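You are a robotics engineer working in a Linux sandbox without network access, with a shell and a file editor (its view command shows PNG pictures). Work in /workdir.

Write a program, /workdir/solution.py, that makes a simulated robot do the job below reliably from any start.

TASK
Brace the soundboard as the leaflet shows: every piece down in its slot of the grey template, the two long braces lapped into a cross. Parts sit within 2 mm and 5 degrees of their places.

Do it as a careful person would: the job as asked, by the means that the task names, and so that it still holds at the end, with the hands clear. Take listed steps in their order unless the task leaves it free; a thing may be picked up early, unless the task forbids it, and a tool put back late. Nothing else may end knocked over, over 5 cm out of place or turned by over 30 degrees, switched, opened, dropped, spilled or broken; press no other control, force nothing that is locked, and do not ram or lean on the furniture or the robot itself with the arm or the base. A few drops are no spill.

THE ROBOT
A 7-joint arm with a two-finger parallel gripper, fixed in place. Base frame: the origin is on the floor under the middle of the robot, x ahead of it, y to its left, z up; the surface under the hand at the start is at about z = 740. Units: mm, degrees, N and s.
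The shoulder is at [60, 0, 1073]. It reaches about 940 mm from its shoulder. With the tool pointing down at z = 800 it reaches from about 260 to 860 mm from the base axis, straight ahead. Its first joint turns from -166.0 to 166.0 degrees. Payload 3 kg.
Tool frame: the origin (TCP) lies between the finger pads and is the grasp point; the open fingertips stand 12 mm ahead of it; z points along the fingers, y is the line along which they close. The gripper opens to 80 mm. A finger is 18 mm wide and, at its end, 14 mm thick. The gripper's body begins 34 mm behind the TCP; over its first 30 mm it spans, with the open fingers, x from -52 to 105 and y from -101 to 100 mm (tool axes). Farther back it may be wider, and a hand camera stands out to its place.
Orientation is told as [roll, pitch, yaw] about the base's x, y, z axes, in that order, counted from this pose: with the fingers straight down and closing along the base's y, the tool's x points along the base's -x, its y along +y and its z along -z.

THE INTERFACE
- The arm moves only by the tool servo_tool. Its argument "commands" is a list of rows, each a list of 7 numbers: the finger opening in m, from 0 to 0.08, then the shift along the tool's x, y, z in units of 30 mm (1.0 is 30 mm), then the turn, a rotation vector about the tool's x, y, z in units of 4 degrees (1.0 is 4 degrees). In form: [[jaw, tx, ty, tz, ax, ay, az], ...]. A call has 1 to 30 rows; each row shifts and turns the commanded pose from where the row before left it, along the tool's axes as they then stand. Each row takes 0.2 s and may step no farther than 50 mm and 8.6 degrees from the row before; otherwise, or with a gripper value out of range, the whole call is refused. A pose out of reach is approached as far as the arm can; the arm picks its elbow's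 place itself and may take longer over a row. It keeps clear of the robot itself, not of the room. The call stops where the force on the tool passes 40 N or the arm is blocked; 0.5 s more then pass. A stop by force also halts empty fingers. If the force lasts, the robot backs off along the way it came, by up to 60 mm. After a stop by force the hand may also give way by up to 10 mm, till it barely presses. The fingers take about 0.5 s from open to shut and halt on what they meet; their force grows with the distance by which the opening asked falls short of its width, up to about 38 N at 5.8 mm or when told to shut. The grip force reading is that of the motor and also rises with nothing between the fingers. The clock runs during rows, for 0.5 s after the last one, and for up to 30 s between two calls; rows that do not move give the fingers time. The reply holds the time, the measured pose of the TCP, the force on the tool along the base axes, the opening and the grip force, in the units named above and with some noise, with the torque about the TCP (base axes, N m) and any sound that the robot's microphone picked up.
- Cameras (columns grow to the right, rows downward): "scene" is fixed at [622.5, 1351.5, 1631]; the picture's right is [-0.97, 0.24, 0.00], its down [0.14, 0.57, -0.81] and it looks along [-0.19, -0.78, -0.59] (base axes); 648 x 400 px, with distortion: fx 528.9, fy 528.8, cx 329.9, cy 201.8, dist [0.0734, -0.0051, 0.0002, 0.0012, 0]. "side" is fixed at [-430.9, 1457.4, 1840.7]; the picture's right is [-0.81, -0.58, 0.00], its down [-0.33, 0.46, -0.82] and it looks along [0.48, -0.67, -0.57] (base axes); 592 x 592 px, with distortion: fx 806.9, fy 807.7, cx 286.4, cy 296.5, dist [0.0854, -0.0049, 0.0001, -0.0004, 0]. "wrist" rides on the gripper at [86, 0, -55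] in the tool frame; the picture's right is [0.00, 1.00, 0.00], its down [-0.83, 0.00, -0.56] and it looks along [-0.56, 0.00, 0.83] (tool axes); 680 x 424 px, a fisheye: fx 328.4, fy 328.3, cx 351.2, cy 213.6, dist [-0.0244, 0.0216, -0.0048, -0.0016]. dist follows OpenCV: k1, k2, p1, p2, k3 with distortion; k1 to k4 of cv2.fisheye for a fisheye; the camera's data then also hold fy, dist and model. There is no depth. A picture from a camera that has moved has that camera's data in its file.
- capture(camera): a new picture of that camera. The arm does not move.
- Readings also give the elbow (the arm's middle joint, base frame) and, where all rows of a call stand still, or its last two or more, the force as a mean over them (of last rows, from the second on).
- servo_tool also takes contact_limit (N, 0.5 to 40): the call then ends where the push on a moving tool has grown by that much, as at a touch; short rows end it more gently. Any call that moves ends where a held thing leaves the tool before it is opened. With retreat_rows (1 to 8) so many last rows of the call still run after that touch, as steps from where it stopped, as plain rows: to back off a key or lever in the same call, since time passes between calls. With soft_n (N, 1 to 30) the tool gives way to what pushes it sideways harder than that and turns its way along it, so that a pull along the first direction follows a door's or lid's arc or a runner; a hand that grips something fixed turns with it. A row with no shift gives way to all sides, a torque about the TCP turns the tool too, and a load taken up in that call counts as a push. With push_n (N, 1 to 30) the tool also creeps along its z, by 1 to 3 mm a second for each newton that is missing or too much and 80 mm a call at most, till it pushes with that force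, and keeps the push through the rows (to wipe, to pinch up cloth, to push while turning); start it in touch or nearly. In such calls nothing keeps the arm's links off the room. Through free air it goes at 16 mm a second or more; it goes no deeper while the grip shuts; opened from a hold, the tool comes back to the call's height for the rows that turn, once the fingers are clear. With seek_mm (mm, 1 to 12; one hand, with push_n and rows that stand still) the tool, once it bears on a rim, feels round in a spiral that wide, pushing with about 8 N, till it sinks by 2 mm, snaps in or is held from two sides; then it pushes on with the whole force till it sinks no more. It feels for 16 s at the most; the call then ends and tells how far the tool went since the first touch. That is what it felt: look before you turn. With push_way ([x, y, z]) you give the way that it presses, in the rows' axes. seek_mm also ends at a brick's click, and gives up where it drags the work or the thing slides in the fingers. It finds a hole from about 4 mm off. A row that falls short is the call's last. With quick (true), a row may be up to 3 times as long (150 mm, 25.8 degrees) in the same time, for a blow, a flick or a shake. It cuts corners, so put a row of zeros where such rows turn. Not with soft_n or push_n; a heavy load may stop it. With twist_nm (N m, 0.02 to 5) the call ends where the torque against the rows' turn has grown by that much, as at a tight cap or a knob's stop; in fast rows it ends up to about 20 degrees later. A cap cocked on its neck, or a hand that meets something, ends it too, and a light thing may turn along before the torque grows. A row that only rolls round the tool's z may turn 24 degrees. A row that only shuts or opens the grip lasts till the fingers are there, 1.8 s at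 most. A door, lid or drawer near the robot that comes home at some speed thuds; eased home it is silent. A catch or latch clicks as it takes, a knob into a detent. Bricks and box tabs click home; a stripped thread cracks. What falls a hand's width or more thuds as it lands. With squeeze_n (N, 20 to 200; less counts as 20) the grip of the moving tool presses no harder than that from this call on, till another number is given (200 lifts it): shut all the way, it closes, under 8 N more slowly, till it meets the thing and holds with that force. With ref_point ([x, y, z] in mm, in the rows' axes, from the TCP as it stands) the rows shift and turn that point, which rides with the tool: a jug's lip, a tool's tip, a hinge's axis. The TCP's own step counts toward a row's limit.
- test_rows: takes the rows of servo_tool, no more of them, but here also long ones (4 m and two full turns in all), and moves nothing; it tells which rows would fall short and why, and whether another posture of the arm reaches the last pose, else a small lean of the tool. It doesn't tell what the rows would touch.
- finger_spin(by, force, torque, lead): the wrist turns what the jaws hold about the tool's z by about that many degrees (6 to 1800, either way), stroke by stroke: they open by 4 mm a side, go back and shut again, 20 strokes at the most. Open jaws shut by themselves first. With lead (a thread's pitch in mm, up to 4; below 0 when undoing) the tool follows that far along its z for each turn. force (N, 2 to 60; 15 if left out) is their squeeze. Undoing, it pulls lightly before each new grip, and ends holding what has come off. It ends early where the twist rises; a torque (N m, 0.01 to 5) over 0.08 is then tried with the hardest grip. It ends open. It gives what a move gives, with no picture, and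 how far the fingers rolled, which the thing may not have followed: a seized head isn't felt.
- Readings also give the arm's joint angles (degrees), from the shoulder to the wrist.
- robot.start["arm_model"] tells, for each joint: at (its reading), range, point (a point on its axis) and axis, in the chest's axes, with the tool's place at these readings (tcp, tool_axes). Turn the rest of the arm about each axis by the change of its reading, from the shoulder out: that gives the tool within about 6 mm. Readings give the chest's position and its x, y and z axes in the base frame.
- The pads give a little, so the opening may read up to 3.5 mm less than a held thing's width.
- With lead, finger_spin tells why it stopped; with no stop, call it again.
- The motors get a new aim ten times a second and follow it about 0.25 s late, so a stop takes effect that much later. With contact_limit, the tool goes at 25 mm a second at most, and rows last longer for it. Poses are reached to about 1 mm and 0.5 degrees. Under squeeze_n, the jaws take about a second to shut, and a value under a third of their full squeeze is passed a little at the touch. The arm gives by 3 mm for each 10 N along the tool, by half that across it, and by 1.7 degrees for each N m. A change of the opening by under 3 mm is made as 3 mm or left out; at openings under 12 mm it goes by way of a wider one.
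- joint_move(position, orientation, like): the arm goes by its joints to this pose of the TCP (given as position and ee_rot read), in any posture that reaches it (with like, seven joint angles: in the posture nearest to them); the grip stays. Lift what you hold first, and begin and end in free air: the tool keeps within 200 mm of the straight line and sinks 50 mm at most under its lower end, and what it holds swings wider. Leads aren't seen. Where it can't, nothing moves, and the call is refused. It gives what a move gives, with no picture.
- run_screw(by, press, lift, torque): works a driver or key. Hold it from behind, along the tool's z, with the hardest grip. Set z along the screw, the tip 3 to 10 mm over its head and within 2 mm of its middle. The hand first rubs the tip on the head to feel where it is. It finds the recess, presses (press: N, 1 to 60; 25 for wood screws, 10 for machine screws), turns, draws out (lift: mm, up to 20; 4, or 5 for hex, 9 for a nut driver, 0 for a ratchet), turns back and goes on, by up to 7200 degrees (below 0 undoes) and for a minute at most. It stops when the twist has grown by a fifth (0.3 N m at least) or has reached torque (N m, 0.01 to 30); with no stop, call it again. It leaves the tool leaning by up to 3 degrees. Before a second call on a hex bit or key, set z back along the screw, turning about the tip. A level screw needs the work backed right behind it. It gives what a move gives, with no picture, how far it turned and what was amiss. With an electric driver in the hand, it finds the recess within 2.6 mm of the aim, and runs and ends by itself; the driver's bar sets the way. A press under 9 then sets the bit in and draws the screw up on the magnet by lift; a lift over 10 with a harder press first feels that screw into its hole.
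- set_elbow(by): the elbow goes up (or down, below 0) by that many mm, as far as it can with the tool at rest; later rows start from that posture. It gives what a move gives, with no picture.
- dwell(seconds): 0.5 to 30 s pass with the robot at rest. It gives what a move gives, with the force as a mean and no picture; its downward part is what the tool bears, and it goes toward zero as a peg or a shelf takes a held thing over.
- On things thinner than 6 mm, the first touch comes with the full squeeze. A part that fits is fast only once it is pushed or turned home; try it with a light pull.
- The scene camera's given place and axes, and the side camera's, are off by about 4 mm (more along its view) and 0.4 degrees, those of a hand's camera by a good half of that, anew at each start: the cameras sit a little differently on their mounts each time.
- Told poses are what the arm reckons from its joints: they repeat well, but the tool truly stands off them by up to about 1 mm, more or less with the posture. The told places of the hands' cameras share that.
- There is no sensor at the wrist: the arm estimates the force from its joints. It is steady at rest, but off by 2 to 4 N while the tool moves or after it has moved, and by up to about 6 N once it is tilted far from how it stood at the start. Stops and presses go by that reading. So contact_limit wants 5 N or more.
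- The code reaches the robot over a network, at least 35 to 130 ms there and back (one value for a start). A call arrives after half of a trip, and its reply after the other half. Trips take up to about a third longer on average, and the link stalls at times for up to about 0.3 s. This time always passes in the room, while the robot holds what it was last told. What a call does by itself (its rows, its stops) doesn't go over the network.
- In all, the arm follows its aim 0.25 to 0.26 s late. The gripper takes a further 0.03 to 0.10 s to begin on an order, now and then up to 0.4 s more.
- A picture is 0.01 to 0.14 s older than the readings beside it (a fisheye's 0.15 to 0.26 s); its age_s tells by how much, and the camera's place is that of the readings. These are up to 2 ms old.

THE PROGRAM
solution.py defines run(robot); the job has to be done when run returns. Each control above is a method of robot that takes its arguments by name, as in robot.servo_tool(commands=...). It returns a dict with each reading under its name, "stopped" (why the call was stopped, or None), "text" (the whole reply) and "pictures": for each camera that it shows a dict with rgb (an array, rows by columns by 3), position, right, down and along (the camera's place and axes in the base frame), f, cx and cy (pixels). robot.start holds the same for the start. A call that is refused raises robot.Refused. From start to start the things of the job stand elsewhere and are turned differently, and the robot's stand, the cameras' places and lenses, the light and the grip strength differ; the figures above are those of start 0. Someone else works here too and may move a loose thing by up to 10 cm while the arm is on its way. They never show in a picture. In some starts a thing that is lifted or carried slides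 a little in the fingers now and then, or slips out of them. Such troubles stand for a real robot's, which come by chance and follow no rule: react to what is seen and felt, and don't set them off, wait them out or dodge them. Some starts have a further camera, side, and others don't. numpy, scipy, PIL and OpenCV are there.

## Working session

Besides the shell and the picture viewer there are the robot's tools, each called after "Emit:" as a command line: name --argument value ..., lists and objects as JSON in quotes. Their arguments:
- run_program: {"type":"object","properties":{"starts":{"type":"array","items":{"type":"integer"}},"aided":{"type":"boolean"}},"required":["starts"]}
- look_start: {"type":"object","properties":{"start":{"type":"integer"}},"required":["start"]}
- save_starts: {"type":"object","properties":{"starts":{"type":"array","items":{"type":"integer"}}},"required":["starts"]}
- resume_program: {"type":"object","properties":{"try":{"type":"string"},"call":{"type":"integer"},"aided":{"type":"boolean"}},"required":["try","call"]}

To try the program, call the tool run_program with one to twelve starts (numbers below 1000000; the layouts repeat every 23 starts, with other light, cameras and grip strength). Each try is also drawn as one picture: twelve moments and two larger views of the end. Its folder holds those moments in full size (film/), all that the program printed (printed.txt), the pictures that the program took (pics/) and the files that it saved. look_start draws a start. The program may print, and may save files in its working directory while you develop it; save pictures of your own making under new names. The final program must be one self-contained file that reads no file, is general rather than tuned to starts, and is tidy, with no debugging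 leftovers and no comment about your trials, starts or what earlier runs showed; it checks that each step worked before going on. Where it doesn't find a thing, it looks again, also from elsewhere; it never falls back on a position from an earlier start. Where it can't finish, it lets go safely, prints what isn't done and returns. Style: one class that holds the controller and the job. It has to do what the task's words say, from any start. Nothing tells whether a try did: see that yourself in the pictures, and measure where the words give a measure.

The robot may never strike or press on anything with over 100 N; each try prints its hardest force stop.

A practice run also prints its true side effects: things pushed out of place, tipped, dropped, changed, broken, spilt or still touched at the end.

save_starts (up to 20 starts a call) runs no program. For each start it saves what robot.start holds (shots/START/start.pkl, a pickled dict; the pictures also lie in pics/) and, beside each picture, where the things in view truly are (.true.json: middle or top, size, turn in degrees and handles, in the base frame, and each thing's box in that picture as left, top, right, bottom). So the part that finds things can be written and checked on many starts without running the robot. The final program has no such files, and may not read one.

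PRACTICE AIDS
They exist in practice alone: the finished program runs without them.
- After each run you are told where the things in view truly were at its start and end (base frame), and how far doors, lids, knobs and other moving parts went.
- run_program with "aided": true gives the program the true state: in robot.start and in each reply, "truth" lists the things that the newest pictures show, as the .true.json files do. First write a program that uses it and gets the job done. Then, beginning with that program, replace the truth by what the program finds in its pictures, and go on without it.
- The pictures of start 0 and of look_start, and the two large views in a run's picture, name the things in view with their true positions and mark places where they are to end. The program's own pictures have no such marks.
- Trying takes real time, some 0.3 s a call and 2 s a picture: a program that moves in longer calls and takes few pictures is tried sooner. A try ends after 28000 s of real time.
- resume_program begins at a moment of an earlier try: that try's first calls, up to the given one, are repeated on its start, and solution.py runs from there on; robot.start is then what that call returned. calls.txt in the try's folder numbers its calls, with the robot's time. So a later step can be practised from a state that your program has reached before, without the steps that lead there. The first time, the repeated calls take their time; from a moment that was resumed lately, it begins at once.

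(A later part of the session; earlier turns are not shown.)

```bash
cd /workdir; ls; wc -l src/*; cat dev/build.sh; cat src/a_head.py
```

```text
__pycache__
dev
pics
runs
shots
solution.py
src
start0
view
  369 src/a_head.py
  200 src/b_fit.py
  238 src/c_job.py
  152 src/d_where.py
  388 src/e_work.py
   51 src/z_dev.py
 1398 total
#!/bin/sh
cd /workdir
if [ "$1" = final ]; then cat src/[a-y]_*.py | grep -v '#DEV$' > solution.py; else cat src/[a-z]_*.py $1 > solution.py; fi
python3 -m py_compile solution.py && wc -l solution.py
"""Braces a soundboard: finds the template and the pieces with the hand camera and seats them in the leaflet's order.

Poses are 4x4 matrices in mm, angles are in degrees. The board's frame has its origin on the template's top where
the long braces cross, x toward the neck. A piece's frame lies in the middle of its underside, x along its length.
"""
import itertools
from types import SimpleNamespace

import cv2
import numpy as np
from numpy.lib.stride_tricks import sliding_window_view
from numpy.linalg import inv, norm
from scipy.spatial.transform import Rotation
from scipy.special import ndtr


# ---------------------------------------------------------------- poses and paths

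def shift(x=0.0, y=0.0, z=0.0):
    pose = np.eye(4)
    pose[:3, 3] = x, y, z
    return pose


def turn(x=0.0, y=0.0, z=0.0):
    pose = np.eye(4)
    pose[:3, :3] = Rotation.from_rotvec([x, y, z], degrees=True).as_matrix()
    return pose


def nudge(six):
    return shift(*six[:3]) @ turn(*six[3:])


def rotvec(pose):
    return Rotation.from_matrix(pose[:3, :3]).as_rotvec(degrees=True)


def heading(pose):
    return np.degrees(np.arctan2(pose[1, 0], pose[0, 0]))


def carry(pose, points):
    return np.asarray(points, float) @ pose[:3, :3].T + pose[:3, 3]


def at_height(pose, z):
    return shift(z=z - pose[2, 3]) @ pose


DOWN = np.diag([-1.0, 1.0, -1.0, 1.0])      # the tool with its fingers straight down
SHOULDER = np.array([60.0, 0.0, 1073.0])
CAMERA = np.array([86.0, 0.0, -55.0])       # in the tool's frame


def polar(pose, near=45.0):
    """A tool pose as bearing, radius, height, wrist turn and two leans: the terms in which the arm travels."""
    x, y, _ = pose[:3, 3] - SHOULDER
    bearing = np.degrees(np.arctan2(y, x))
    quat = Rotation.from_matrix((pose @ DOWN)[:3, :3]).as_quat()
    yaw = np.degrees(2 * np.arctan2(quat[2], quat[3]))
    roll, pitch, _ = rotvec(turn(z=-yaw) @ pose @ DOWN)
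    return np.array([bearing, np.hypot(x, y), pose[2, 3], (yaw - bearing - near + 180) % 360 + near - 180, roll, pitch])


def unpolar(bearing, radius, z, wrist=0.0, roll=0.0, pitch=0.0):
    return shift(*SHOULDER[:2]) @ turn(z=bearing) @ shift(radius, 0, z) @ turn(z=wrist) @ turn(roll, pitch) @ DOWN


def eased(steps):
    """The shares of a way of so many full steps at which to be, starting and ending gently."""
    index = np.arange(1, int(steps) + 4)
    speeds = np.minimum(np.minimum(index, index[::-1]), 3)
    return np.cumsum(speeds) / speeds.sum()


def line(start, end, step):
    way, spin = end[:3, 3] - start[:3, 3], rotvec(inv(start) @ end)
    return [shift(*way * t) @ start @ turn(*spin * t) for t in eased(max(norm(way) / step, norm(spin) / min(step, 6)))]


def arc(stations, step):
    """The poses along a way round the shoulder through stations in polar terms."""
    poses = []
    for a, b in zip(stations, stations[1:]):
        d = b - a
        way = norm([np.radians(d[0]) * max(a[1], b[1]), d[1], d[2]])
        spin = abs(d[0] + d[3]) + norm(d[4:]) + abs(d[3]) * np.radians(max(norm(a[4:]), norm(b[4:])))
        if way + spin > 0.01:
            poses += [unpolar(*(a + d * t)) for t in eased(max(way / step, spin / min(8, step / 4)))]
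    return poses


def stretch(pose):
    """How far the wrist is from the shoulder with the tool at this pose."""
    flange = carry(pose, [0, 0, -207])
    inward = SHOULDER - flange
    inward -= pose[:3, 2] * (inward @ pose[:3, 2])
    return norm(flange + 88 * inward / norm(inward) - SHOULDER)


def in_reach(pose, limit=710):
    return norm((pose[:3, 3] - SHOULDER)[:2]) > 245 and stretch(pose) < limit


def strain(pose):
    """How near the wrist is to the ends of its turn with the tool at this pose."""
    return max(abs(polar(pose)[3] - 45) - 150, 0)


def hand_points(jaw):
    """Points on the fingers, the hand and the wrist, in the tool's frame."""
    finger = [(0, 12), (4, 12), (9, 12), (14, 12), (15, -4), (21, -14), (30, -24)]
    fingers = [(x, side * (jaw / 2 + y), z) for side in (1, -1) for x in (-9, -4.5, 0, 4.5, 9) for y, z in finger]
    body = subdivide(flat([(-52, -101), (105, -101), (105, 101), (-52, 101)]), 8)[0]
    wrist = [carry(turn(z=angle), (75, 0, z)) for angle in range(0, 360, 30) for z in (-160, -220, -280)]
    return np.vstack([fingers, body - [0, 0, 34], body / 2 - [0, 0, 34], body[::3] - [0, 0, 110], wrist])


def clearance(pose, points, floor):
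    points = carry(pose, points)
    return (points[:, 2] - floor(points)).min()


# ---------------------------------------------------------------- the kit

def prism(near, far):
    """Points along the edges of the prism between two like polygons, with the normals of the faces that meet there."""
    near, far = np.array(near, float), np.array(far, float)
    axis = (far[0] - near[0]) / norm(far[0] - near[0])
    sides = np.cross(np.roll(near, -1, 0) - near, axis)
    sides *= np.sign((sides * near).sum()) / norm(sides, axis=1)[:, None]
    edges = []
    for i, side in enumerate(sides):
        j = (i + 1) % len(near)
        edges += [(near[i], near[j], side, -axis), (far[i], far[j], side, axis)]
        if sides[j] @ (near[i] - near[j]) < 0:
            edges.append((near[j], far[j], side, sides[j]))
    rows = []
    for a, b, first, second in edges:
        count = int(np.clip(norm(b - a) / 1.5, 3, 20 + norm(b - a) / 8))
        rows += [(a + (b - a) * t, (b - a) / norm(b - a), first, second) for t in (np.arange(count) + 0.5) / count]
    points, along, first, second = np.array(rows).transpose(1, 0, 2)
    return dict(points=points, along=along, first=first, second=second, corners=np.vstack([near, far]))


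def kind(name, near, far, tone, holds, tips, twins):
    """holds: places along it where it is best taken; tips: the fingertips' height over its underside then;
    twins: the turns that leave it looking the same."""
    shape = prism(near, far)
    length, width, height = np.ptp(shape['corners'], axis=0)
    return SimpleNamespace(name=name, length=length, width=width, height=height, tone=tone, holds=holds, tips=tips,
                           twins=twins, **shape)


def bar(name, width, profile, holds, tips, tone='pale'):
    """A bar by its side view; half of that will do where both ends are alike."""
    alike = min(x for x, _ in profile) > 0
    if alike:
        profile = profile + [(-x, z) for x, z in profile[::-1]]
    near, far = ([(x, side * width / 2, z) for x, z in profile] for side in (-1, 1))
    return kind(name, near, far, tone, holds, tips, [np.eye(4), turn(z=180)] if alike else [np.eye(4)])


LAP = 35.0
INSET, PRESS, OUT, STEP = 0.25, 1.3, 0.36, 1
SCALLOPS = [(15, 16), (-10, 11.5), (-40, 10.5), (-70, 14.5), (-100, 9), (-140, 6), (-140, 0)]
TAPER = [(140, 0), (140, 5.5), (75, 16)]
PLATE_FACE = [(-64, -15), (64, -15), (64, -8), (41, 15), (-41, 15), (-64, -8)]

PLATE = kind('bridge plate', [(*p, 0) for p in PLATE_FACE], [(*p, 4) for p in PLATE_FACE], 'dark', [23, -23], 1.7, [np.eye(4)])
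LOW_CROSS = bar('top-notched cross brace', 7, TAPER + [(39, 16), (39, 8), (31, 8), (31, 16)] + SCALLOPS, [64, -68], 7)
HIGH_CROSS = bar('bottom-notched cross brace', 7, TAPER + SCALLOPS + [(31, 0), (31, 8), (39, 8), (39, 0)], [64, -68], 7)
LONG_TONE = bar('long tone bar', 7, [(80, 0), (80, 5.5), (52, 11.5), (27, 14)], [8, -8], 7)
SHORT_TONE = bar('short tone bar', 7, [(60, 0), (60, 5.5), (39, 11.5), (20, 14)], [0], 7)
FINGER = bar('finger brace', 7, [(21, 0), (21, 7), (15, 10.7), (9, 12)], [0], 6.5)
GRAFT = bar('neck graft', 18, [(50, 0), (50, 8)], [0], 4.0)
THICK = bar('thick cross bar', 11, [(90, 0), (90, 6.5), (70, 14.5), (50, 17)], [15, -15], 10)
TAIL = bar('tail block', 14, [(26, 0), (26, 30)], [0], 16, 'dark')

SLOT_DEPTH, SLOT_PLAY, END_PLAY = 5.0, 0.4, 0.55
BASE_TOP, MAT_TOP, CLAMP_TOP = -8.0, -20.0, 11.0                    # heights over the template's top
BASE = [(-238, -165), (207, -165), (207, 165), (-238, 165)]
CLAMPS = [(31, 110, 90), (180, 101, 48), (-196, 123, 132)]          # place and direction, mirrored on the other side
SOUND_HOLE = 70.0, 39.0
OUTLINE = [184, 186, 187, 184, 166, 134, 109, 99, 100, 106, 121, 143, 166, 188, 207, 217, 219, 217, 215]
LEAFLET = np.array([(x, y, z) for x in (-210, 210) for y, z in ((0, 0), (139, 265), (193, 0))], float)
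PLATE_REST = bar('rest', 24, [(40, 0), (40, 11)], [], 0)
STEPS = [(PLATE, -71, 0, -90), (LOW_CROSS, -24.75, -24.75, 45), (HIGH_CROSS, -24.75, 24.75, -45),
         (LONG_TONE, -125, 5, -76), (SHORT_TONE, -163.1, -5, -76),
         (FINGER, -28.28, 73.54, 45), (FINGER, -56.57, 101.82, 45), (FINGER, -28.28, -73.54, -45),
         (FINGER, -56.57, -101.82, -45), (FINGER, 92, 53, 0), (FINGER, 92, -53, 0),
         (GRAFT, 156.8, 0, 90), (THICK, 127, 0, 90), (TAIL, -200.1, 0, 90)]


def rectangle(length, width):
    return np.array([(-1, -1, 0), (1, -1, 0), (1, 1, 0), (-1, 1, 0)]) * [length / 2, width / 2, 0]


def flat(polygon, z=0.0):
    return np.c_[np.array(polygon, float)[:, :2], np.full(len(polygon), z)]


def slot_rim(piece):
    """The rim of a piece's slot in the piece's frame, counter-clockwise. The plate's has reliefs for the fingers."""
    if piece is not PLATE:
        return flat(rectangle(piece.length + 2 * END_PLAY, piece.width + 2 * SLOT_PLAY), SLOT_DEPTH)
    half = [(12, -29), (12, -15.5), (64.5, -15.5), (64.5, -7.8), (41.2, 15.5), (12, 15.5), (12, 29)]
    return flat(half + [(-x, y) for x, y in half[::-1]], SLOT_DEPTH)


def template_outline(grow=0.0):
    angles = np.radians(np.arange(0, 360, 10))
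    radii = np.r_[OUTLINE, OUTLINE[-2:0:-1]] + grow
    return flat(np.c_[radii * np.cos(angles), radii * np.sin(angles)])


def sound_hole():
    angles = np.radians(np.arange(0, 360, 9))
    return flat(np.c_[SOUND_HOLE[0] + SOUND_HOLE[1] * np.cos(angles), SOUND_HOLE[1] * np.sin(angles)])


def clamp_outlines():
    return [carry(shift(x, side * y) @ turn(z=side * yaw), rectangle(42, 16)) for x, y, yaw in CLAMPS for side in (1, -1)]


def subdivide(polygon, step):
    """Points along a closed polygon and the direction of its side at each."""
    points, along = [], []
    for a, b in zip(polygon, np.roll(polygon, -1, 0)):
        count = max(int(norm(b - a) / step), 1)
        points += [a + (b - a) * t for t in (np.arange(count) + 0.5) / count]
        along += [(b - a) / norm(b - a)] * count
    return np.array(points), np.array(along)


def rests(piece):
    """The ways a piece can lie, as its poses over the middle of its footprint; the upright ones come first."""
    ends = [np.eye(4)] if len(piece.twins) == 2 else [np.eye(4), turn(z=180)]
    sides = [] if piece.width > piece.height else [90] if piece is TAIL else [90, -90]
    return ends + [end @ shift(z=piece.width / 2) @ turn(roll) @ shift(z=-piece.height / 2) for end in ends for roll in sides]


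def nearest_rest(piece, pose):
    """The way of lying that is nearest to this pose, with the piece's length along x."""
    return max((rest for rest in rests(piece) if rest[0, 0] > 0), key=lambda rest: abs(rest[2, 2] * pose[2, 2]) + rest[2, 1] * pose[2, 1])


def between_jaws(piece, grip, axis):
    """The piece's points on the two faces that the jaws meet when they shut along one of its axes, in the tool's frame."""
    points = carry(grip, piece.points)
    near = abs(points[:, 0]) < 8
    if not near.any():
        return None
    across = piece.points[near, axis]
    return points[near][across < across.min() + 0.6], points[near][across > across.max() - 0.6]


def squeezed(piece, grip, axis):
    """The piece's pose in the tool's frame once the jaws have turned its faces to theirs and centred it, and its width."""
    swing = np.cross(grip[:3, axis] * np.sign(grip[1, axis]), [0, 1, 0])
    grip = shift(z=9) @ turn(*np.degrees(swing / np.sinc(np.arcsin(norm(swing)) / np.pi))) @ shift(z=-9) @ grip
    across = np.vstack(between_jaws(piece, grip, axis))[:, 1]
    return shift(y=-(across.min() + across.max()) / 2) @ grip, np.ptp(across)


def chunks(piece):
    """The piece as short convex stretches, each a set of points."""
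    points = np.vstack([piece.points, piece.corners])
    ends = np.linspace(-piece.length / 2, piece.length / 2, int(piece.length / 20) + 2)
    return [points[(points[:, 0] > a - 4) & (points[:, 0] < b + 4)] for a, b in zip(ends, ends[1:])]


# ---------------------------------------------------------------- pictures

def as_view(picture):
    pose = np.eye(4)
    pose[:3] = np.c_[picture['right'], picture['down'], picture['along'], picture['position']]
    rgb = cv2.GaussianBlur(picture['rgb'].astype(np.float32), (0, 0), 0.6) + 2
    red, green, blue = np.log(rgb).transpose(2, 0, 1)
    return SimpleNamespace(lens=picture, told=pose, pose=pose, rgb=rgb, light=green, red=red - green, blue=blue - green,
                           clear=np.ones(green.shape, np.uint8))


def project(view, points):
    lens = view.lens
    x, y, z = np.moveaxis((points - view.pose[:3, 3]) @ view.pose[:3, :3], -1, 0)
    k = lens.get('dist', [0.0] * 5)
    if lens.get('model') == 'fisheye':
        radius = np.hypot(x, y) + 1e-9
        angle = np.arctan2(radius, z)
        a2 = angle ** 2
        scale = angle * (1 + a2 * (k[0] + a2 * (k[1] + a2 * (k[2] + a2 * k[3])))) / radius
    else:
        z = np.maximum(z, 0.7 * np.hypot(x, y))
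        r2 = (x * x + y * y) / z ** 2
        scale = (1 + r2 * (k[0] + r2 * k[1])) / z
    return np.stack([lens['cx'] + lens['f'] * x * scale, lens['cy'] + lens.get('fy', lens['f']) * y * scale], -1)


def sample(image, pixels):
    return cv2.remap(image, pixels.astype(np.float32), None, cv2.INTER_LINEAR)


def paint(image, pixels, value):
    cv2.fillPoly(image, [np.round(np.asarray(pixels) * 8).astype(np.int32)], value, shift=3)


def hull(pixels):
    return cv2.convexHull(np.asarray(pixels, np.float32))[:, 0]


def ground(low, high, z, step):
    """A level grid of points: columns run along x, rows along y."""
    x, y = np.meshgrid(np.arange(low[0], high[0], step), np.arange(low[1], high[1], step))
    return np.dstack([x, y, np.full_like(x, z)]).astype(float)


def board_pattern(yaw, step):
    """The board's colours from above as log(red/green) and log(blue/green) over the mat's, and where they are known."""
    size = int(620 / step) | 1
    pattern = np.zeros((size, size, 3), np.float32)

    def fill(polygon, colour):
        paint(pattern, carry(turn(z=yaw), flat(polygon))[:, :2] / step + size // 2, (*colour, 1.0))

    fill(np.array(BASE) * 1.08, (0.0, 0.0))
    fill(BASE, (0.36, -0.08))
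    fill(template_outline(), (0.17, 0.26))
    fill(sound_hole(), (0.36, -0.08))
    for piece, x, y, angle in STEPS:
        fill(carry(shift(x, y) @ turn(z=angle), slot_rim(piece) * [1, 0.7, 1]), (0.3, -0.05))
    return pattern


def bareness(points):
    """How far these points of the board's frame lie inside the template's plain grey, up to 5 mm."""
    plain = np.zeros((500, 500), np.uint8)
    paint(plain, template_outline()[:, :2] + 250, 1)
    for gap in [sound_hole()] + [carry(shift(x, y) @ turn(z=yaw), slot_rim(piece)) for piece, x, y, yaw in STEPS]:
        paint(plain, gap[:, :2] + 250, 0)
    return np.minimum(sample(cv2.distanceTransform(plain, cv2.DIST_L2, 3), points[..., :2] + 250), 5)


def spot_board(view, low, high, z, step, yaws):
    """The best match of the board's colours in a picture: its likeness (up to 1) and its pose."""
    grid = ground(low, high, z, step)
    pixels = project(view, grid)
    seen = (sample(view.clear, pixels) > 0).astype(np.float32)
    colours = [np.clip(sample(cv2.blur(c, (3, 3)), pixels), -0.5, 0.5) * seen for c in (view.red, view.blue)]
    best = 0.0, None

    def total(image, weights):
        return cv2.filter2D(image, -1, np.ascontiguousarray(weights), borderType=cv2.BORDER_CONSTANT)

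    for yaw in yaws:
        *pattern, known = board_pattern(yaw, step).transpose(2, 0, 1)
        area = total(seen, known) + 1
        shared = seen_spread = pattern_spread = 0
        for colour, wanted in zip(colours, pattern):
            seen_sum, wanted_sum = total(colour, known), total(seen, wanted)
            shared += total(colour, wanted) - seen_sum * wanted_sum / area
            seen_spread += total(colour ** 2, known) - seen_sum ** 2 / area
            pattern_spread += ((wanted - wanted.sum() / known.sum()) ** 2 * known).sum()
        likeness = shared / np.sqrt((np.maximum(seen_spread, 0) + 1) * pattern_spread)
        cell = np.unravel_index(likeness.argmax(), likeness.shape)
        if likeness[cell] > best[0]:
            best = likeness[cell], shift(*grid[cell]) @ turn(z=yaw)
    return best
```

```bash
cd /workdir; cat src/b_fit.py src/c_job.py
```

```text
def cross_section(view, image, points, along, outward, steps):
    """The image across each of a model's edge points, from inside out: the points' pixels, the way out, the values."""
    pixels = project(view, points)
    tangent = project(view, points + 0.2 * along) - pixels
    tangent /= norm(tangent, axis=1)[:, None] + 1e-9
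    normal = tangent[:, ::-1] * [-1, 1]
    normal *= np.sign(((project(view, points + 0.2 * outward) - pixels) * normal).sum(1))[:, None]
    spots = pixels[:, None] + steps[:, None] * normal[:, None]
    return pixels, normal, sum(sample(image, spots + side * tangent[:, None]) for side in (-0.6, 0.6)) / 2


def strongest(response, reach):
    """For rows sampled each half pixel from -reach to reach: the offset and height of the best peak near the middle."""
    steps, rows = np.linspace(-reach, reach, response.shape[1])[1:-1], np.arange(len(response))
    before, middle, after = response[:, :-2], response[:, 1:-1], response[:, 2:]
    peaks = np.where((middle >= before) & (middle > after), middle, 0)
    best = (np.minimum(peaks, 1) * np.exp(-(steps / reach) ** 2 / 2)).argmax(1)
    before, middle, after = before[rows, best], middle[rows, best], after[rows, best]
    return steps[best] + np.clip(0.25 * (before - after) / (before - 2 * middle + after - 1e-9), -0.5, 0.5), peaks[rows, best]


def beside(image, pixels, normal, offset, distances):
    return sample(image, pixels[:, None] + np.add.outer(offset, distances)[..., None] * normal[:, None]).T


def edges_at(view, pixels, normal, offset, good):
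    visible = beside(view.clear, pixels, normal, 0 * offset, [-2, 2]).all(0)
    found = good & visible & beside(view.clear, pixels, normal, offset, [-2, 2]).all(0)
    return SimpleNamespace(view=view, visible=visible, found=found, offset=offset, normal=normal[found],
                           pixels=(pixels + offset[:, None] * normal)[found])


def find_edges(view, image, points, along, outward, reach):
    """Looks across a piece's edges for where the image drops from 1 to 0, then for the steepest change of colour there."""
    pixels, normal, values = cross_section(view, image, points, along, outward, np.arange(-reach - 3.5, reach + 3.6, 0.5))
    taps = np.arange(-2.5, 2.6, 0.5)
    offset, drop = strongest(sliding_window_view(values, len(taps), axis=1) @ (-taps * np.exp(-taps ** 2 / 2)), reach + 1)
    inside, outside = beside(view.light, pixels, normal, offset, [-1.5, 1.5])
    offset -= 0.6 * np.clip(inside - outside, -1.5, 1.5)        # blur lets the brighter side's colour reach farther
    colours = beside(view.rgb, pixels, normal, offset, np.arange(-3.5, 3.6, 0.5))
    slope = norm(colours[:, 4:] - colours[:, :-4], axis=0).T
    offset += strongest(slope / (slope.max(1, keepdims=True) + 1), 2.5)[0] * (slope.max(1) > slope[:, [0, -1]].max(1))
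    return edges_at(view, pixels, normal, offset, drop > 0.4)


def misfit(view, points, edges):
    return ((project(view, points[edges.found]) - edges.pixels) * edges.normal).sum(1)


def settle(errors, guess, spread, tolerance):
    """One robust least-squares step for parameters that are expected within spread of zero."""
    base = errors(guess)
    if len(base) < 4:
        return guess
    slopes = np.array([(errors(guess + 0.01 * unit) - base) / 0.01 for unit in np.eye(len(guess))]).T
    prior = 1 / np.square(spread)
    step = np.zeros(len(guess))
    for _ in range(6):
        weighted = slopes.T / (1 + ((base + slopes @ step) / tolerance) ** 2) ** 2
        step = -np.linalg.solve(weighted @ slopes + np.diag(prior), weighted @ base + prior * guess)
    return guess + step


def contour(piece, pose, view, floor):
    """The piece's edge points that bound it in this view, with their directions and the way out."""
    sight = carry(inv(pose), view.pose[:3, 3]) - piece.points
    first, second = (sight * piece.first).sum(1), (sight * piece.second).sum(1)
    slant = norm(np.cross(sight, piece.along), axis=1) / norm(sight, axis=1)
    keep = (first * second < 0) & (slant > 0.35) & (carry(pose, piece.points)[:, 2] > floor)
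    axes = pose[:3, :3].T
    return piece.points[keep], piece.along[keep] @ axes, (piece.first + piece.second)[keep] @ axes


def trace(piece, pose, views, reach, floor):
    for view in views:
        points, along, outward = contour(piece, pose, view, floor)
        if len(points):
            yield points, find_edges(view, getattr(view, piece.tone), carry(pose, points), along, outward, reach)


def fit_piece(piece, pose, views, spread, reaches=(10, 6, 3, 2), floor=0.0):
    """Moves a piece's pose onto its outlines in the views; spread is the play along and about its level axes."""
    frame = shift(*carry(pose, [0, 0, piece.height / 2])) @ turn(z=heading(pose))
    local = inv(frame) @ pose
    change = np.zeros(6)
    for reach in reaches:
        traced = list(trace(piece, frame @ nudge(change) @ local, views, reach, floor))

        def errors(six):
            moved = frame @ nudge(six) @ local
            return np.concatenate([[]] + [misfit(edges.view, carry(moved, points), edges) for points, edges in traced])

        change = settle(errors, change, spread, 0.5 * reach)
    return frame @ nudge(change) @ local


def agreement(piece, pose, views, floor=0.0):
    """How much of the piece's outline the views bear out, from 0 to 1. Its ends and its notch count extra."""
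    places, hits, total = [[]], [[]], 0
    for points, edges in trace(piece, pose, views, 3, floor):
        total += len(points)
        places.append(points[edges.visible, 0])
        hits.append((edges.found * np.exp(-(edges.offset / 1.5) ** 2))[edges.visible])
    x, hits = np.concatenate(places), np.concatenate(hits)
    if len(hits) < 8:
        return 0.0
    parts = [x < 0.5 - piece.length / 2, x > piece.length / 2 - 0.5, abs(x - 35) < 3.5]
    score = 0.55 * hits.mean() + sum(0.15 * hits[part if part.any() else slice(None)].mean() for part in parts)
    return score * min(1.0, 0.3 + 2 * len(hits) / total)


def slot_edges(slots):
    """Points along the rims of these slots, their directions and the way out of the slot."""
    rims = [carry(shift(x, y, -SLOT_DEPTH) @ turn(z=yaw), slot_rim(piece)) for piece, x, y, yaw in (STEPS[i] for i in slots)]
    points, along = (np.vstack(part) for part in zip(*[subdivide(rim, 1.5) for rim in rims]))
    keep = np.hypot(points[:, 0], points[:, 1]) > 8
    return points[keep], along[keep], np.cross(along[keep], [0, 0, 1])


def trace_slots(view, board, slots, reach):
    """Finds the slots' rims as the passage from the floor, over the dark wall where that shows, to the template."""
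    points, along, outward = slot_edges(slots)
    world, axes = carry(board, points), board[:3, :3].T
    taps = np.arange(-3, 3.1, 0.5)
    pixels, normal, values = cross_section(view, view.rgb, world, along @ axes, outward @ axes,
                                           np.arange(-reach - 3, reach + 3.1, 0.5))
    wall = np.maximum(((pixels - project(view, world - [0, 0, SLOT_DEPTH])) * normal).sum(1), 0)
    floor = ndtr(-(taps + wall[:, None]) / 1.05)
    top = ndtr(taps / 1.05) + 0.3 * (ndtr(-taps / 1.05) - floor)
    basis = np.linalg.qr(np.dstack([top, floor + 1e-6]))[0]
    windows = sliding_window_view(values.astype(float), len(taps), axis=1)
    left = (windows ** 2).sum((2, 3)) - ((windows @ basis[:, None]) ** 2).sum((2, 3))
    contrast = windows.var(3).sum(2) * len(taps)
    grey_outside = beside(view.wood, pixels, normal, np.zeros(len(points)), np.arange(-reach, reach + 0.1, 0.5) + 3).T < 0.35
    offset, match = strongest((1 - (left + 100) / (contrast + 1)) * grey_outside, reach)
    return points, edges_at(view, pixels, normal, offset, match > 0.8)


def hull_of(points):
    return flat(hull(points[:, :2]), points[:, 2].max())


def shows(view, point):
    u, v = project(view, point)
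    return 0 < u < view.clear.shape[1] and 0 < v < view.clear.shape[0]


def outlines(piece, pose, view):
    return [hull(project(view, carry(pose, chunk))) for chunk in chunks(piece)]


def masked(view, shapes, margin=2):
    """A copy of the view in which these polygons of pixels are left out."""
    hidden = np.zeros_like(view.clear)
    for shape in shapes:
        paint(hidden, shape, 1)
    hidden = cv2.dilate(hidden, np.ones((2 * margin + 1,) * 2, np.uint8))
    return SimpleNamespace(**{**vars(view), 'clear': view.clear & (1 - hidden)})


def seen_from_above(views, name, grid):
    """One layer for each view: its map of that name on a grid of points, NaN where it shows nothing."""
    layers = []
    for view in views:
        pixels = project(view, grid)
        known = (sample(view.clear, pixels) > 0) & (norm(grid - view.pose[:3, 3], axis=2) < 620)
        layers.append(np.where(known, sample(getattr(view, name), pixels), np.nan))
    return np.array(layers)


def streaks(evidence, grid):
    """The blobs of a map, joined across unknown cells, each as its middle, its direction and its length."""
    solid = (evidence > 0.55).astype(np.uint8)
    solid = cv2.morphologyEx(solid, cv2.MORPH_OPEN, np.ones((2, 2), np.uint8), anchor=(0, 0)) & solid
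    bridges = cv2.dilate(solid, np.ones((13, 13), np.uint8)) & np.isnan(evidence)
    _, labels, boxes, _ = cv2.connectedComponentsWithStats(solid | bridges)
    for label, (x, y, width, height, _) in list(enumerate(boxes))[1:]:
        box = np.s_[y:y + height, x:x + width]
        points = grid[box][(labels[box] == label) & (solid[box] > 0), :2]
        if 20 < len(points) < 4000:
            middle = points.mean(0)
            way = np.linalg.svd(points - middle, full_matrices=False)[2][0]
            along = (points - middle) @ way
            yield middle + way * (along.max() + along.min()) / 2, way, np.ptp(along) + 2


def fit_slots(view, board, slots, spread, reaches):
    """The board's pose as this one view has it, turned about the first of the slots, and the share of rim found."""
    pivot = board @ shift(*STEPS[slots[0]][1:3])
    local, change = inv(pivot) @ board, np.zeros(6)
    for reach in reaches:
        points, edges = trace_slots(view, pivot @ nudge(change) @ local, slots, reach)

        def errors(six):
            return misfit(view, carry(pivot @ nudge(six) @ local, points), edges)

        change = settle(errors, change, spread, 0.4 * reach)
    return pivot @ nudge(change) @ local, (abs(errors(change)) < 1).sum() / (edges.visible.sum() + 5)


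# ---------------------------------------------------------------- the job

class Job:
    """The controller and the job. A step that goes wrong raises RuntimeError; it is then tried afresh."""

    def __init__(self, robot):
        self.robot = robot
        self.jaw = 80.0
        self.table = 740.0
        self.mount = np.eye(4)          # how the hand camera truly sits, against how it is told to
        self.board = self.leaflet = self.colours = self.bare = self.bench = None
        self.loose, self.clutter, self.strays, self.seated = [], [], [], {}
        self.held = self.grip = None    # the thing in the fingers and its pose in the tool's frame
        self.restless, self.dice = False, np.random.default_rng(0)
        self.read(robot.start)
        self.resync()

    # ------------------------------------------------------------ moving

    def read(self, reply):
        self.at = shift(*reply['position']) @ DOWN
        self.at[:3, :3] = Rotation.from_euler('xyz', reply['ee_rot'], degrees=True).as_matrix() @ DOWN[:3, :3]
        self.width, self.wrist = reply['grip_width'], -reply['joint angles'][6]

    def resync(self):
        self.aim = self.at.copy()
        self.certainty = np.zeros((6, 6))

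    def learn(self):
        """Rows add up on a commanded pose that is never told; readings in free air refine our copy of it."""
        effect = np.eye(6)
        effect[:3, 3:] = np.radians(np.cross(np.eye(3), self.aim[:3, 3])).T
        error = np.r_[self.at[:3, 3] - self.aim[:3, 3], rotvec(self.at @ inv(self.aim))]
        weighted = effect.T / np.square([0.3, 0.3, 0.3, 0.2, 0.2, 0.2])
        self.certainty = self.certainty + weighted @ effect
        self.aim = nudge(np.linalg.solve(self.certainty, weighted @ error)) @ self.aim

    def send(self, poses, **options):
        """Runs the tool through these poses. Tells why it was stopped, if it was."""
        for first in range(0, len(poses), 30):
            part = poses[first:first + 30]
            steps = [inv(a) @ b for a, b in zip([self.aim] + part, part)]
            rows = [[self.jaw / 1000, *(s[:3, 3] / 30).tolist(), *(rotvec(s) / 4).tolist()] for s in steps]
            reply = self.robot.servo_tool(commands=rows, **options)
            self.read(reply)
            if reply['stopped']:
                self.resync()
                if self.held and self.width < 3:
                    raise RuntimeError(f'the {self.held.piece.name} slipped out of the fingers')
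                return reply['stopped']
            self.aim = part[-1]
        return None

    def move(self, poses, **options):
        """A move through free air that ends at rest."""
        stopped = self.send(poses + poses[-1:] * 2, **options)
        if stopped:
            raise RuntimeError(stopped)
        if norm((self.at - self.aim)[:3, 3]) > 5:
            self.resync()
            raise RuntimeError('the arm fell short of a pose')
        self.learn()

    def trim(self, goal, point, slack):
        """The arm makes small moves only roughly: aims anew until a point of the tool is within slack of its goal."""
        for count in range(16):
            error = carry(inv(goal) @ self.at, point) - point
            if (abs(error) < np.multiply(slack, 1 + count / 12)).all():
                break
            wander = 0.7 * np.multiply(slack, np.sin(count * np.array([2.1, 1.3, 2.9])))
            self.send([self.aim @ shift(*(wander - 0.8 * error))] * 3)
        note('   trim', count, error, rotvec(inv(goal) @ self.at))  #DEV

    def set_jaw(self, opening):
        self.jaw = float(np.clip(opening, 0, 80))
        self.send([self.aim] * 3)

    def body(self):
        points = hand_points(max(self.jaw, self.width))
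        return np.vstack([points, carry(self.grip, self.held.piece.points)]) if self.held else points

    def travel(self, goal):
        """Goes up as far as needed, round the shoulder, nearer to it where the leaflet is in the way, and down."""
        floor, body = self.terrain(self.things(), 9), self.body()
        start, end = polar(self.aim, self.wrist), polar(goal)
        routes = []
        for limit in sorted({min(r, max(start[1], end[1])) for r in (900, 700, 640, 580, 520, 440, 360)}):
            stations = np.array([start, start, end, end])
            stations[1:3, 1] = np.minimum(stations[1:3, 1], limit)
            poses = [self.aim] + arc(stations, 22)
            cruise = max(pose[2, 3] - clearance(pose, body, floor) for pose in poses) + (13 if self.held else 18)
            stations[:, 2] = np.maximum(stations[:, 2], cruise)
            overboard = self.held is not None and any(self.overboard(pose @ self.grip) for pose in poses)
            cost = cruise + 0.3 * len(poses) + 150 * overboard
            routes.append((cost, [start, *stations, end]))
        self.move(arc(min(routes, key=lambda route: route[0])[1], 24 if self.held else 44) + [goal])

    def effort(self, pose):
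        return abs(polar(pose)[3] - self.wrist) + 10 * strain(pose)

    def vantage(self, point, yaws, height, past=0):
        """A clear pose within reach that looks at a point, with the hand turned to one of these headings."""
        floor, body = self.terrain(self.things(), 4), hand_points(80)
        bearing = polar(shift(*point) @ DOWN)[0]
        for lean, extra in sorted(itertools.product((0, 10, 20, 30, 40, -15), (0, 25, 50, 90)), key=lambda o: abs(o[0]) + o[1] / 3):
            poses = [shift(*point) @ turn(z=bearing) @ turn(y=-lean) @ turn(z=yaw - bearing)
                     @ shift(past, 0, height + extra) @ DOWN for yaw in yaws]
            poses = [pose for pose in poses if in_reach(pose) and clearance(pose, body, floor) > 10]
            if poses:
                return min(poses, key=self.effort)
        return None

    # ------------------------------------------------------------ looking

    def look(self, pose=None):
        if pose is not None:
            self.travel(pose)
        view = as_view(self.robot.capture(camera='wrist')['pictures']['wrist'])
        view.tool, view.width = self.at, self.width
        return self.develop(view)

    def develop(self, view):
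        """Works out what in a picture is wood, pale or dark, and what the fingers hide."""
        view.pose = view.told @ self.mount
        rows, columns = np.indices(view.light.shape)
        gap = view.width / 2 - 0.3
        (_, top), (left, _), (right, _) = project(view, carry(view.tool, [(10, 0, 13), (-9, -gap, 12), (-9, gap, 12)]))
        between = (columns > left) & (columns < right)
        in_lens = np.hypot(columns - view.lens['cx'], rows - view.lens['cy']) < 325
        view.clear = (((rows < top - 8) | between) & in_lens).astype(np.uint8)
        if self.colours is not None:
            mat, grey, spruce, oak = self.colours
            colour = np.dstack([view.red, view.blue, view.light])
            woody = np.array([grey[1] - mat[1], mat[0] - grey[0], 0])
            glare = np.clip((np.exp(view.light) - 200) / 70, 0, 1)
            view.wood = ((colour - grey) @ woody / ((spruce - grey) @ woody) + glare).astype(np.float32)
            view.mat = (norm((colour - mat)[..., :2], axis=2) / norm((grey - mat)[:2]) < 0.5).astype(np.float32)
            view.dark = np.clip((colour - grey) @ [4.5, 2.7, 0], -0.4, 1.5).astype(np.float32)
            oaken = cv2.GaussianBlur((colour - spruce) @ [1, 0, 0.04] / ((oak - spruce) @ [1, 0, 0.04]), (0, 0), 1.0)
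            on_oak = np.zeros_like(view.wood)
            for polygon, value in [(flat(BASE, BASE_TOP), 1), (flat(BASE, MAT_TOP), 1), (template_outline(5), 0), (sound_hole(), 1)]:
                paint(on_oak, project(view, carry(self.board, subdivide(polygon, 10)[0])), value)
            view.pale = (view.wood * (1 - on_oak * np.clip(oaken, 0, 1))).astype(np.float32)
        return view

    def learn_colours(self, view):
        plate = carry(shift(*STEPS[0][1:3], -SLOT_DEPTH) @ turn(z=STEPS[0][3]), ground((-35, -6), (35, 7), 0, 2))
        patches = [subdivide(flat(BASE, MAT_TOP) * [1.1, 1.13, 1], 3)[0], subdivide(template_outline(-10), 3)[0],
                   plate.reshape(-1, 3), subdivide(flat(BASE, BASE_TOP) * [0.97, 0.96, 1], 3)[0]]
        colour = np.dstack([view.red, view.blue, view.light])
        self.colours = []
        for patch in patches:
            pixels = project(view, carry(self.board, patch))[None]
            self.colours.append(np.median(sample(colour, pixels)[sample(view.clear, pixels) > 0], axis=0))

    def fit_board(self, views, spread, reaches):
        """Fits the template, and with it the camera's mount, to the slots in these views. Gives the share of rim found."""
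        board, mount, change = self.board, self.mount, np.zeros(10)
        for reach in reaches:
            traced = [trace_slots(view, self.board, self.empty_slots(), reach) for view in views]

            def errors(x):
                self.board, self.mount = board @ shift(*x[:3]) @ turn(z=x[3]), mount @ nudge(x[4:])
                for view in views:
                    view.pose = view.told @ self.mount
                return np.concatenate([misfit(edges.view, carry(self.board, points), edges) for points, edges in traced])

            change = settle(errors, change, spread, 0.4 * reach)
            left = errors(change)
        return (abs(left) < 1).sum() / (sum(edges.visible.sum() for _, edges in traced) + 5)

    def find_board(self):
        """Spots the board in the pictures at hand, or else looks round for it, and then looks at it from above."""
        pictures = self.robot.start['pictures']
        views = [as_view(pictures[name]) for name in ('scene', 'side') if name in pictures] + [self.look()]
        z = self.table - MAT_TOP
        for bearing in (0, 50, 100, -50, -100, 0):
            likeness, board = max((spot_board(view, (-600, -1000), (1000, 1000), z, 8, range(0, 360, 8)) for view in views),
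                                  key=lambda match: match[0])
            if likeness > 0.4:
                towards, radius = polar(board @ DOWN)[:2]
                view, middle = self.look(unpolar(towards, radius - 45, z + 250)), board[:2, 3]
                yaws = [heading(board) + half + d for half in (0, 180) for d in range(-8, 9, 2)]
                likeness, self.board = spot_board(view, middle - 330, middle + 330, z, 2.5, yaws)
                if likeness > 0.55:
                    self.learn_colours(view)
                    if self.fit_board([self.develop(view)], [9, 9, 9, 3] + [1e-3] * 6, (5, 4, 3, 2)) > 0.4:
                        return view
                self.board = self.colours = None
            views = [self.look(unpolar(bearing, 380, self.table + 320))]
        raise RuntimeError('the template was not found')

    def survey(self, offset=0.0):
        middle = polar(self.board @ DOWN)[0] + offset
        stations = [(b, 316) for b in (-54, -18, 18, 54)] + [(b, 600) for b in (56, 28, 0, -28, -56)]
        return [self.look(unpolar(middle + bearing, radius, self.table + 320)) for bearing, radius in stations]

    def feel_template(self):
        """Touches a bare spot of the template with the shut fingers and gives its height."""
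        self.jaw = 0.0
        over = self.vantage(carry(self.board, (-32, 0, 0)), [heading(self.board) + 90, heading(self.board) - 90], 40)
        self.travel(over)
        self.move(line(over, shift(z=-14) @ over, 8))
        touched = self.send(line(self.aim, shift(z=-50) @ over, 0.8), contact_limit=6)
        self.send([shift(z=-1.5) @ self.aim] * 3)
        height = self.at[2, 3] - 12
        note('   probe', height, REC.log[-1][2]['force'])  #DEV
        self.move(line(self.aim, over, 8))
        self.jaw = 80.0
        if not touched:
            raise RuntimeError('the template was not felt where it was seen')
        return height

    def get_bearings(self):
        """Finds the board, the leaflet and the pieces, and measures on the way how the camera sits."""
        views = [self.find_board()]
        views += self.survey()
        self.table = self.board[2, 3] + MAT_TOP
        self.find_leaflet(views)
        spots = [(-40, 0, 0), (-70, 0, 90), (-10, 0, 180), (10, 10, 270)]
        poses = [self.board @ shift(x, y, 75) @ turn(z=yaw) @ DOWN for x, y, yaw in spots]
        poses = [pose for pose in poses if in_reach(pose) and strain(pose) < 10]
        close = [self.look(pose) for pose in sorted(poses, key=lambda pose: polar(pose)[3])]
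        spread = [9, 9, 9, 3, 3, 3, 3, 0.5, 0.5, 0.5]
        self.fit_board(views[:1] + close, spread, (12, 10, 8, 6, 4))
        if self.fit_board(views + close, spread, (4, 3, 2, 2)) < 0.4:
            raise RuntimeError('the slots were not made out')
        self.fit_board(close, [1e-3, 1e-3, 3] + [1e-3] * 7, (3, 2, 2))
        rise = shift(z=self.feel_template() - self.board[2, 3])
        self.board, self.mount = rise @ self.board, inv(close[0].told) @ rise @ close[0].pose
        self.table = self.board[2, 3] + MAT_TOP
        views = [self.develop(view) for view in views]
        self.find_leaflet(views)
        self.find_pieces(views, self.board[:3, 3], 720)
        self.find_bench(views)
```

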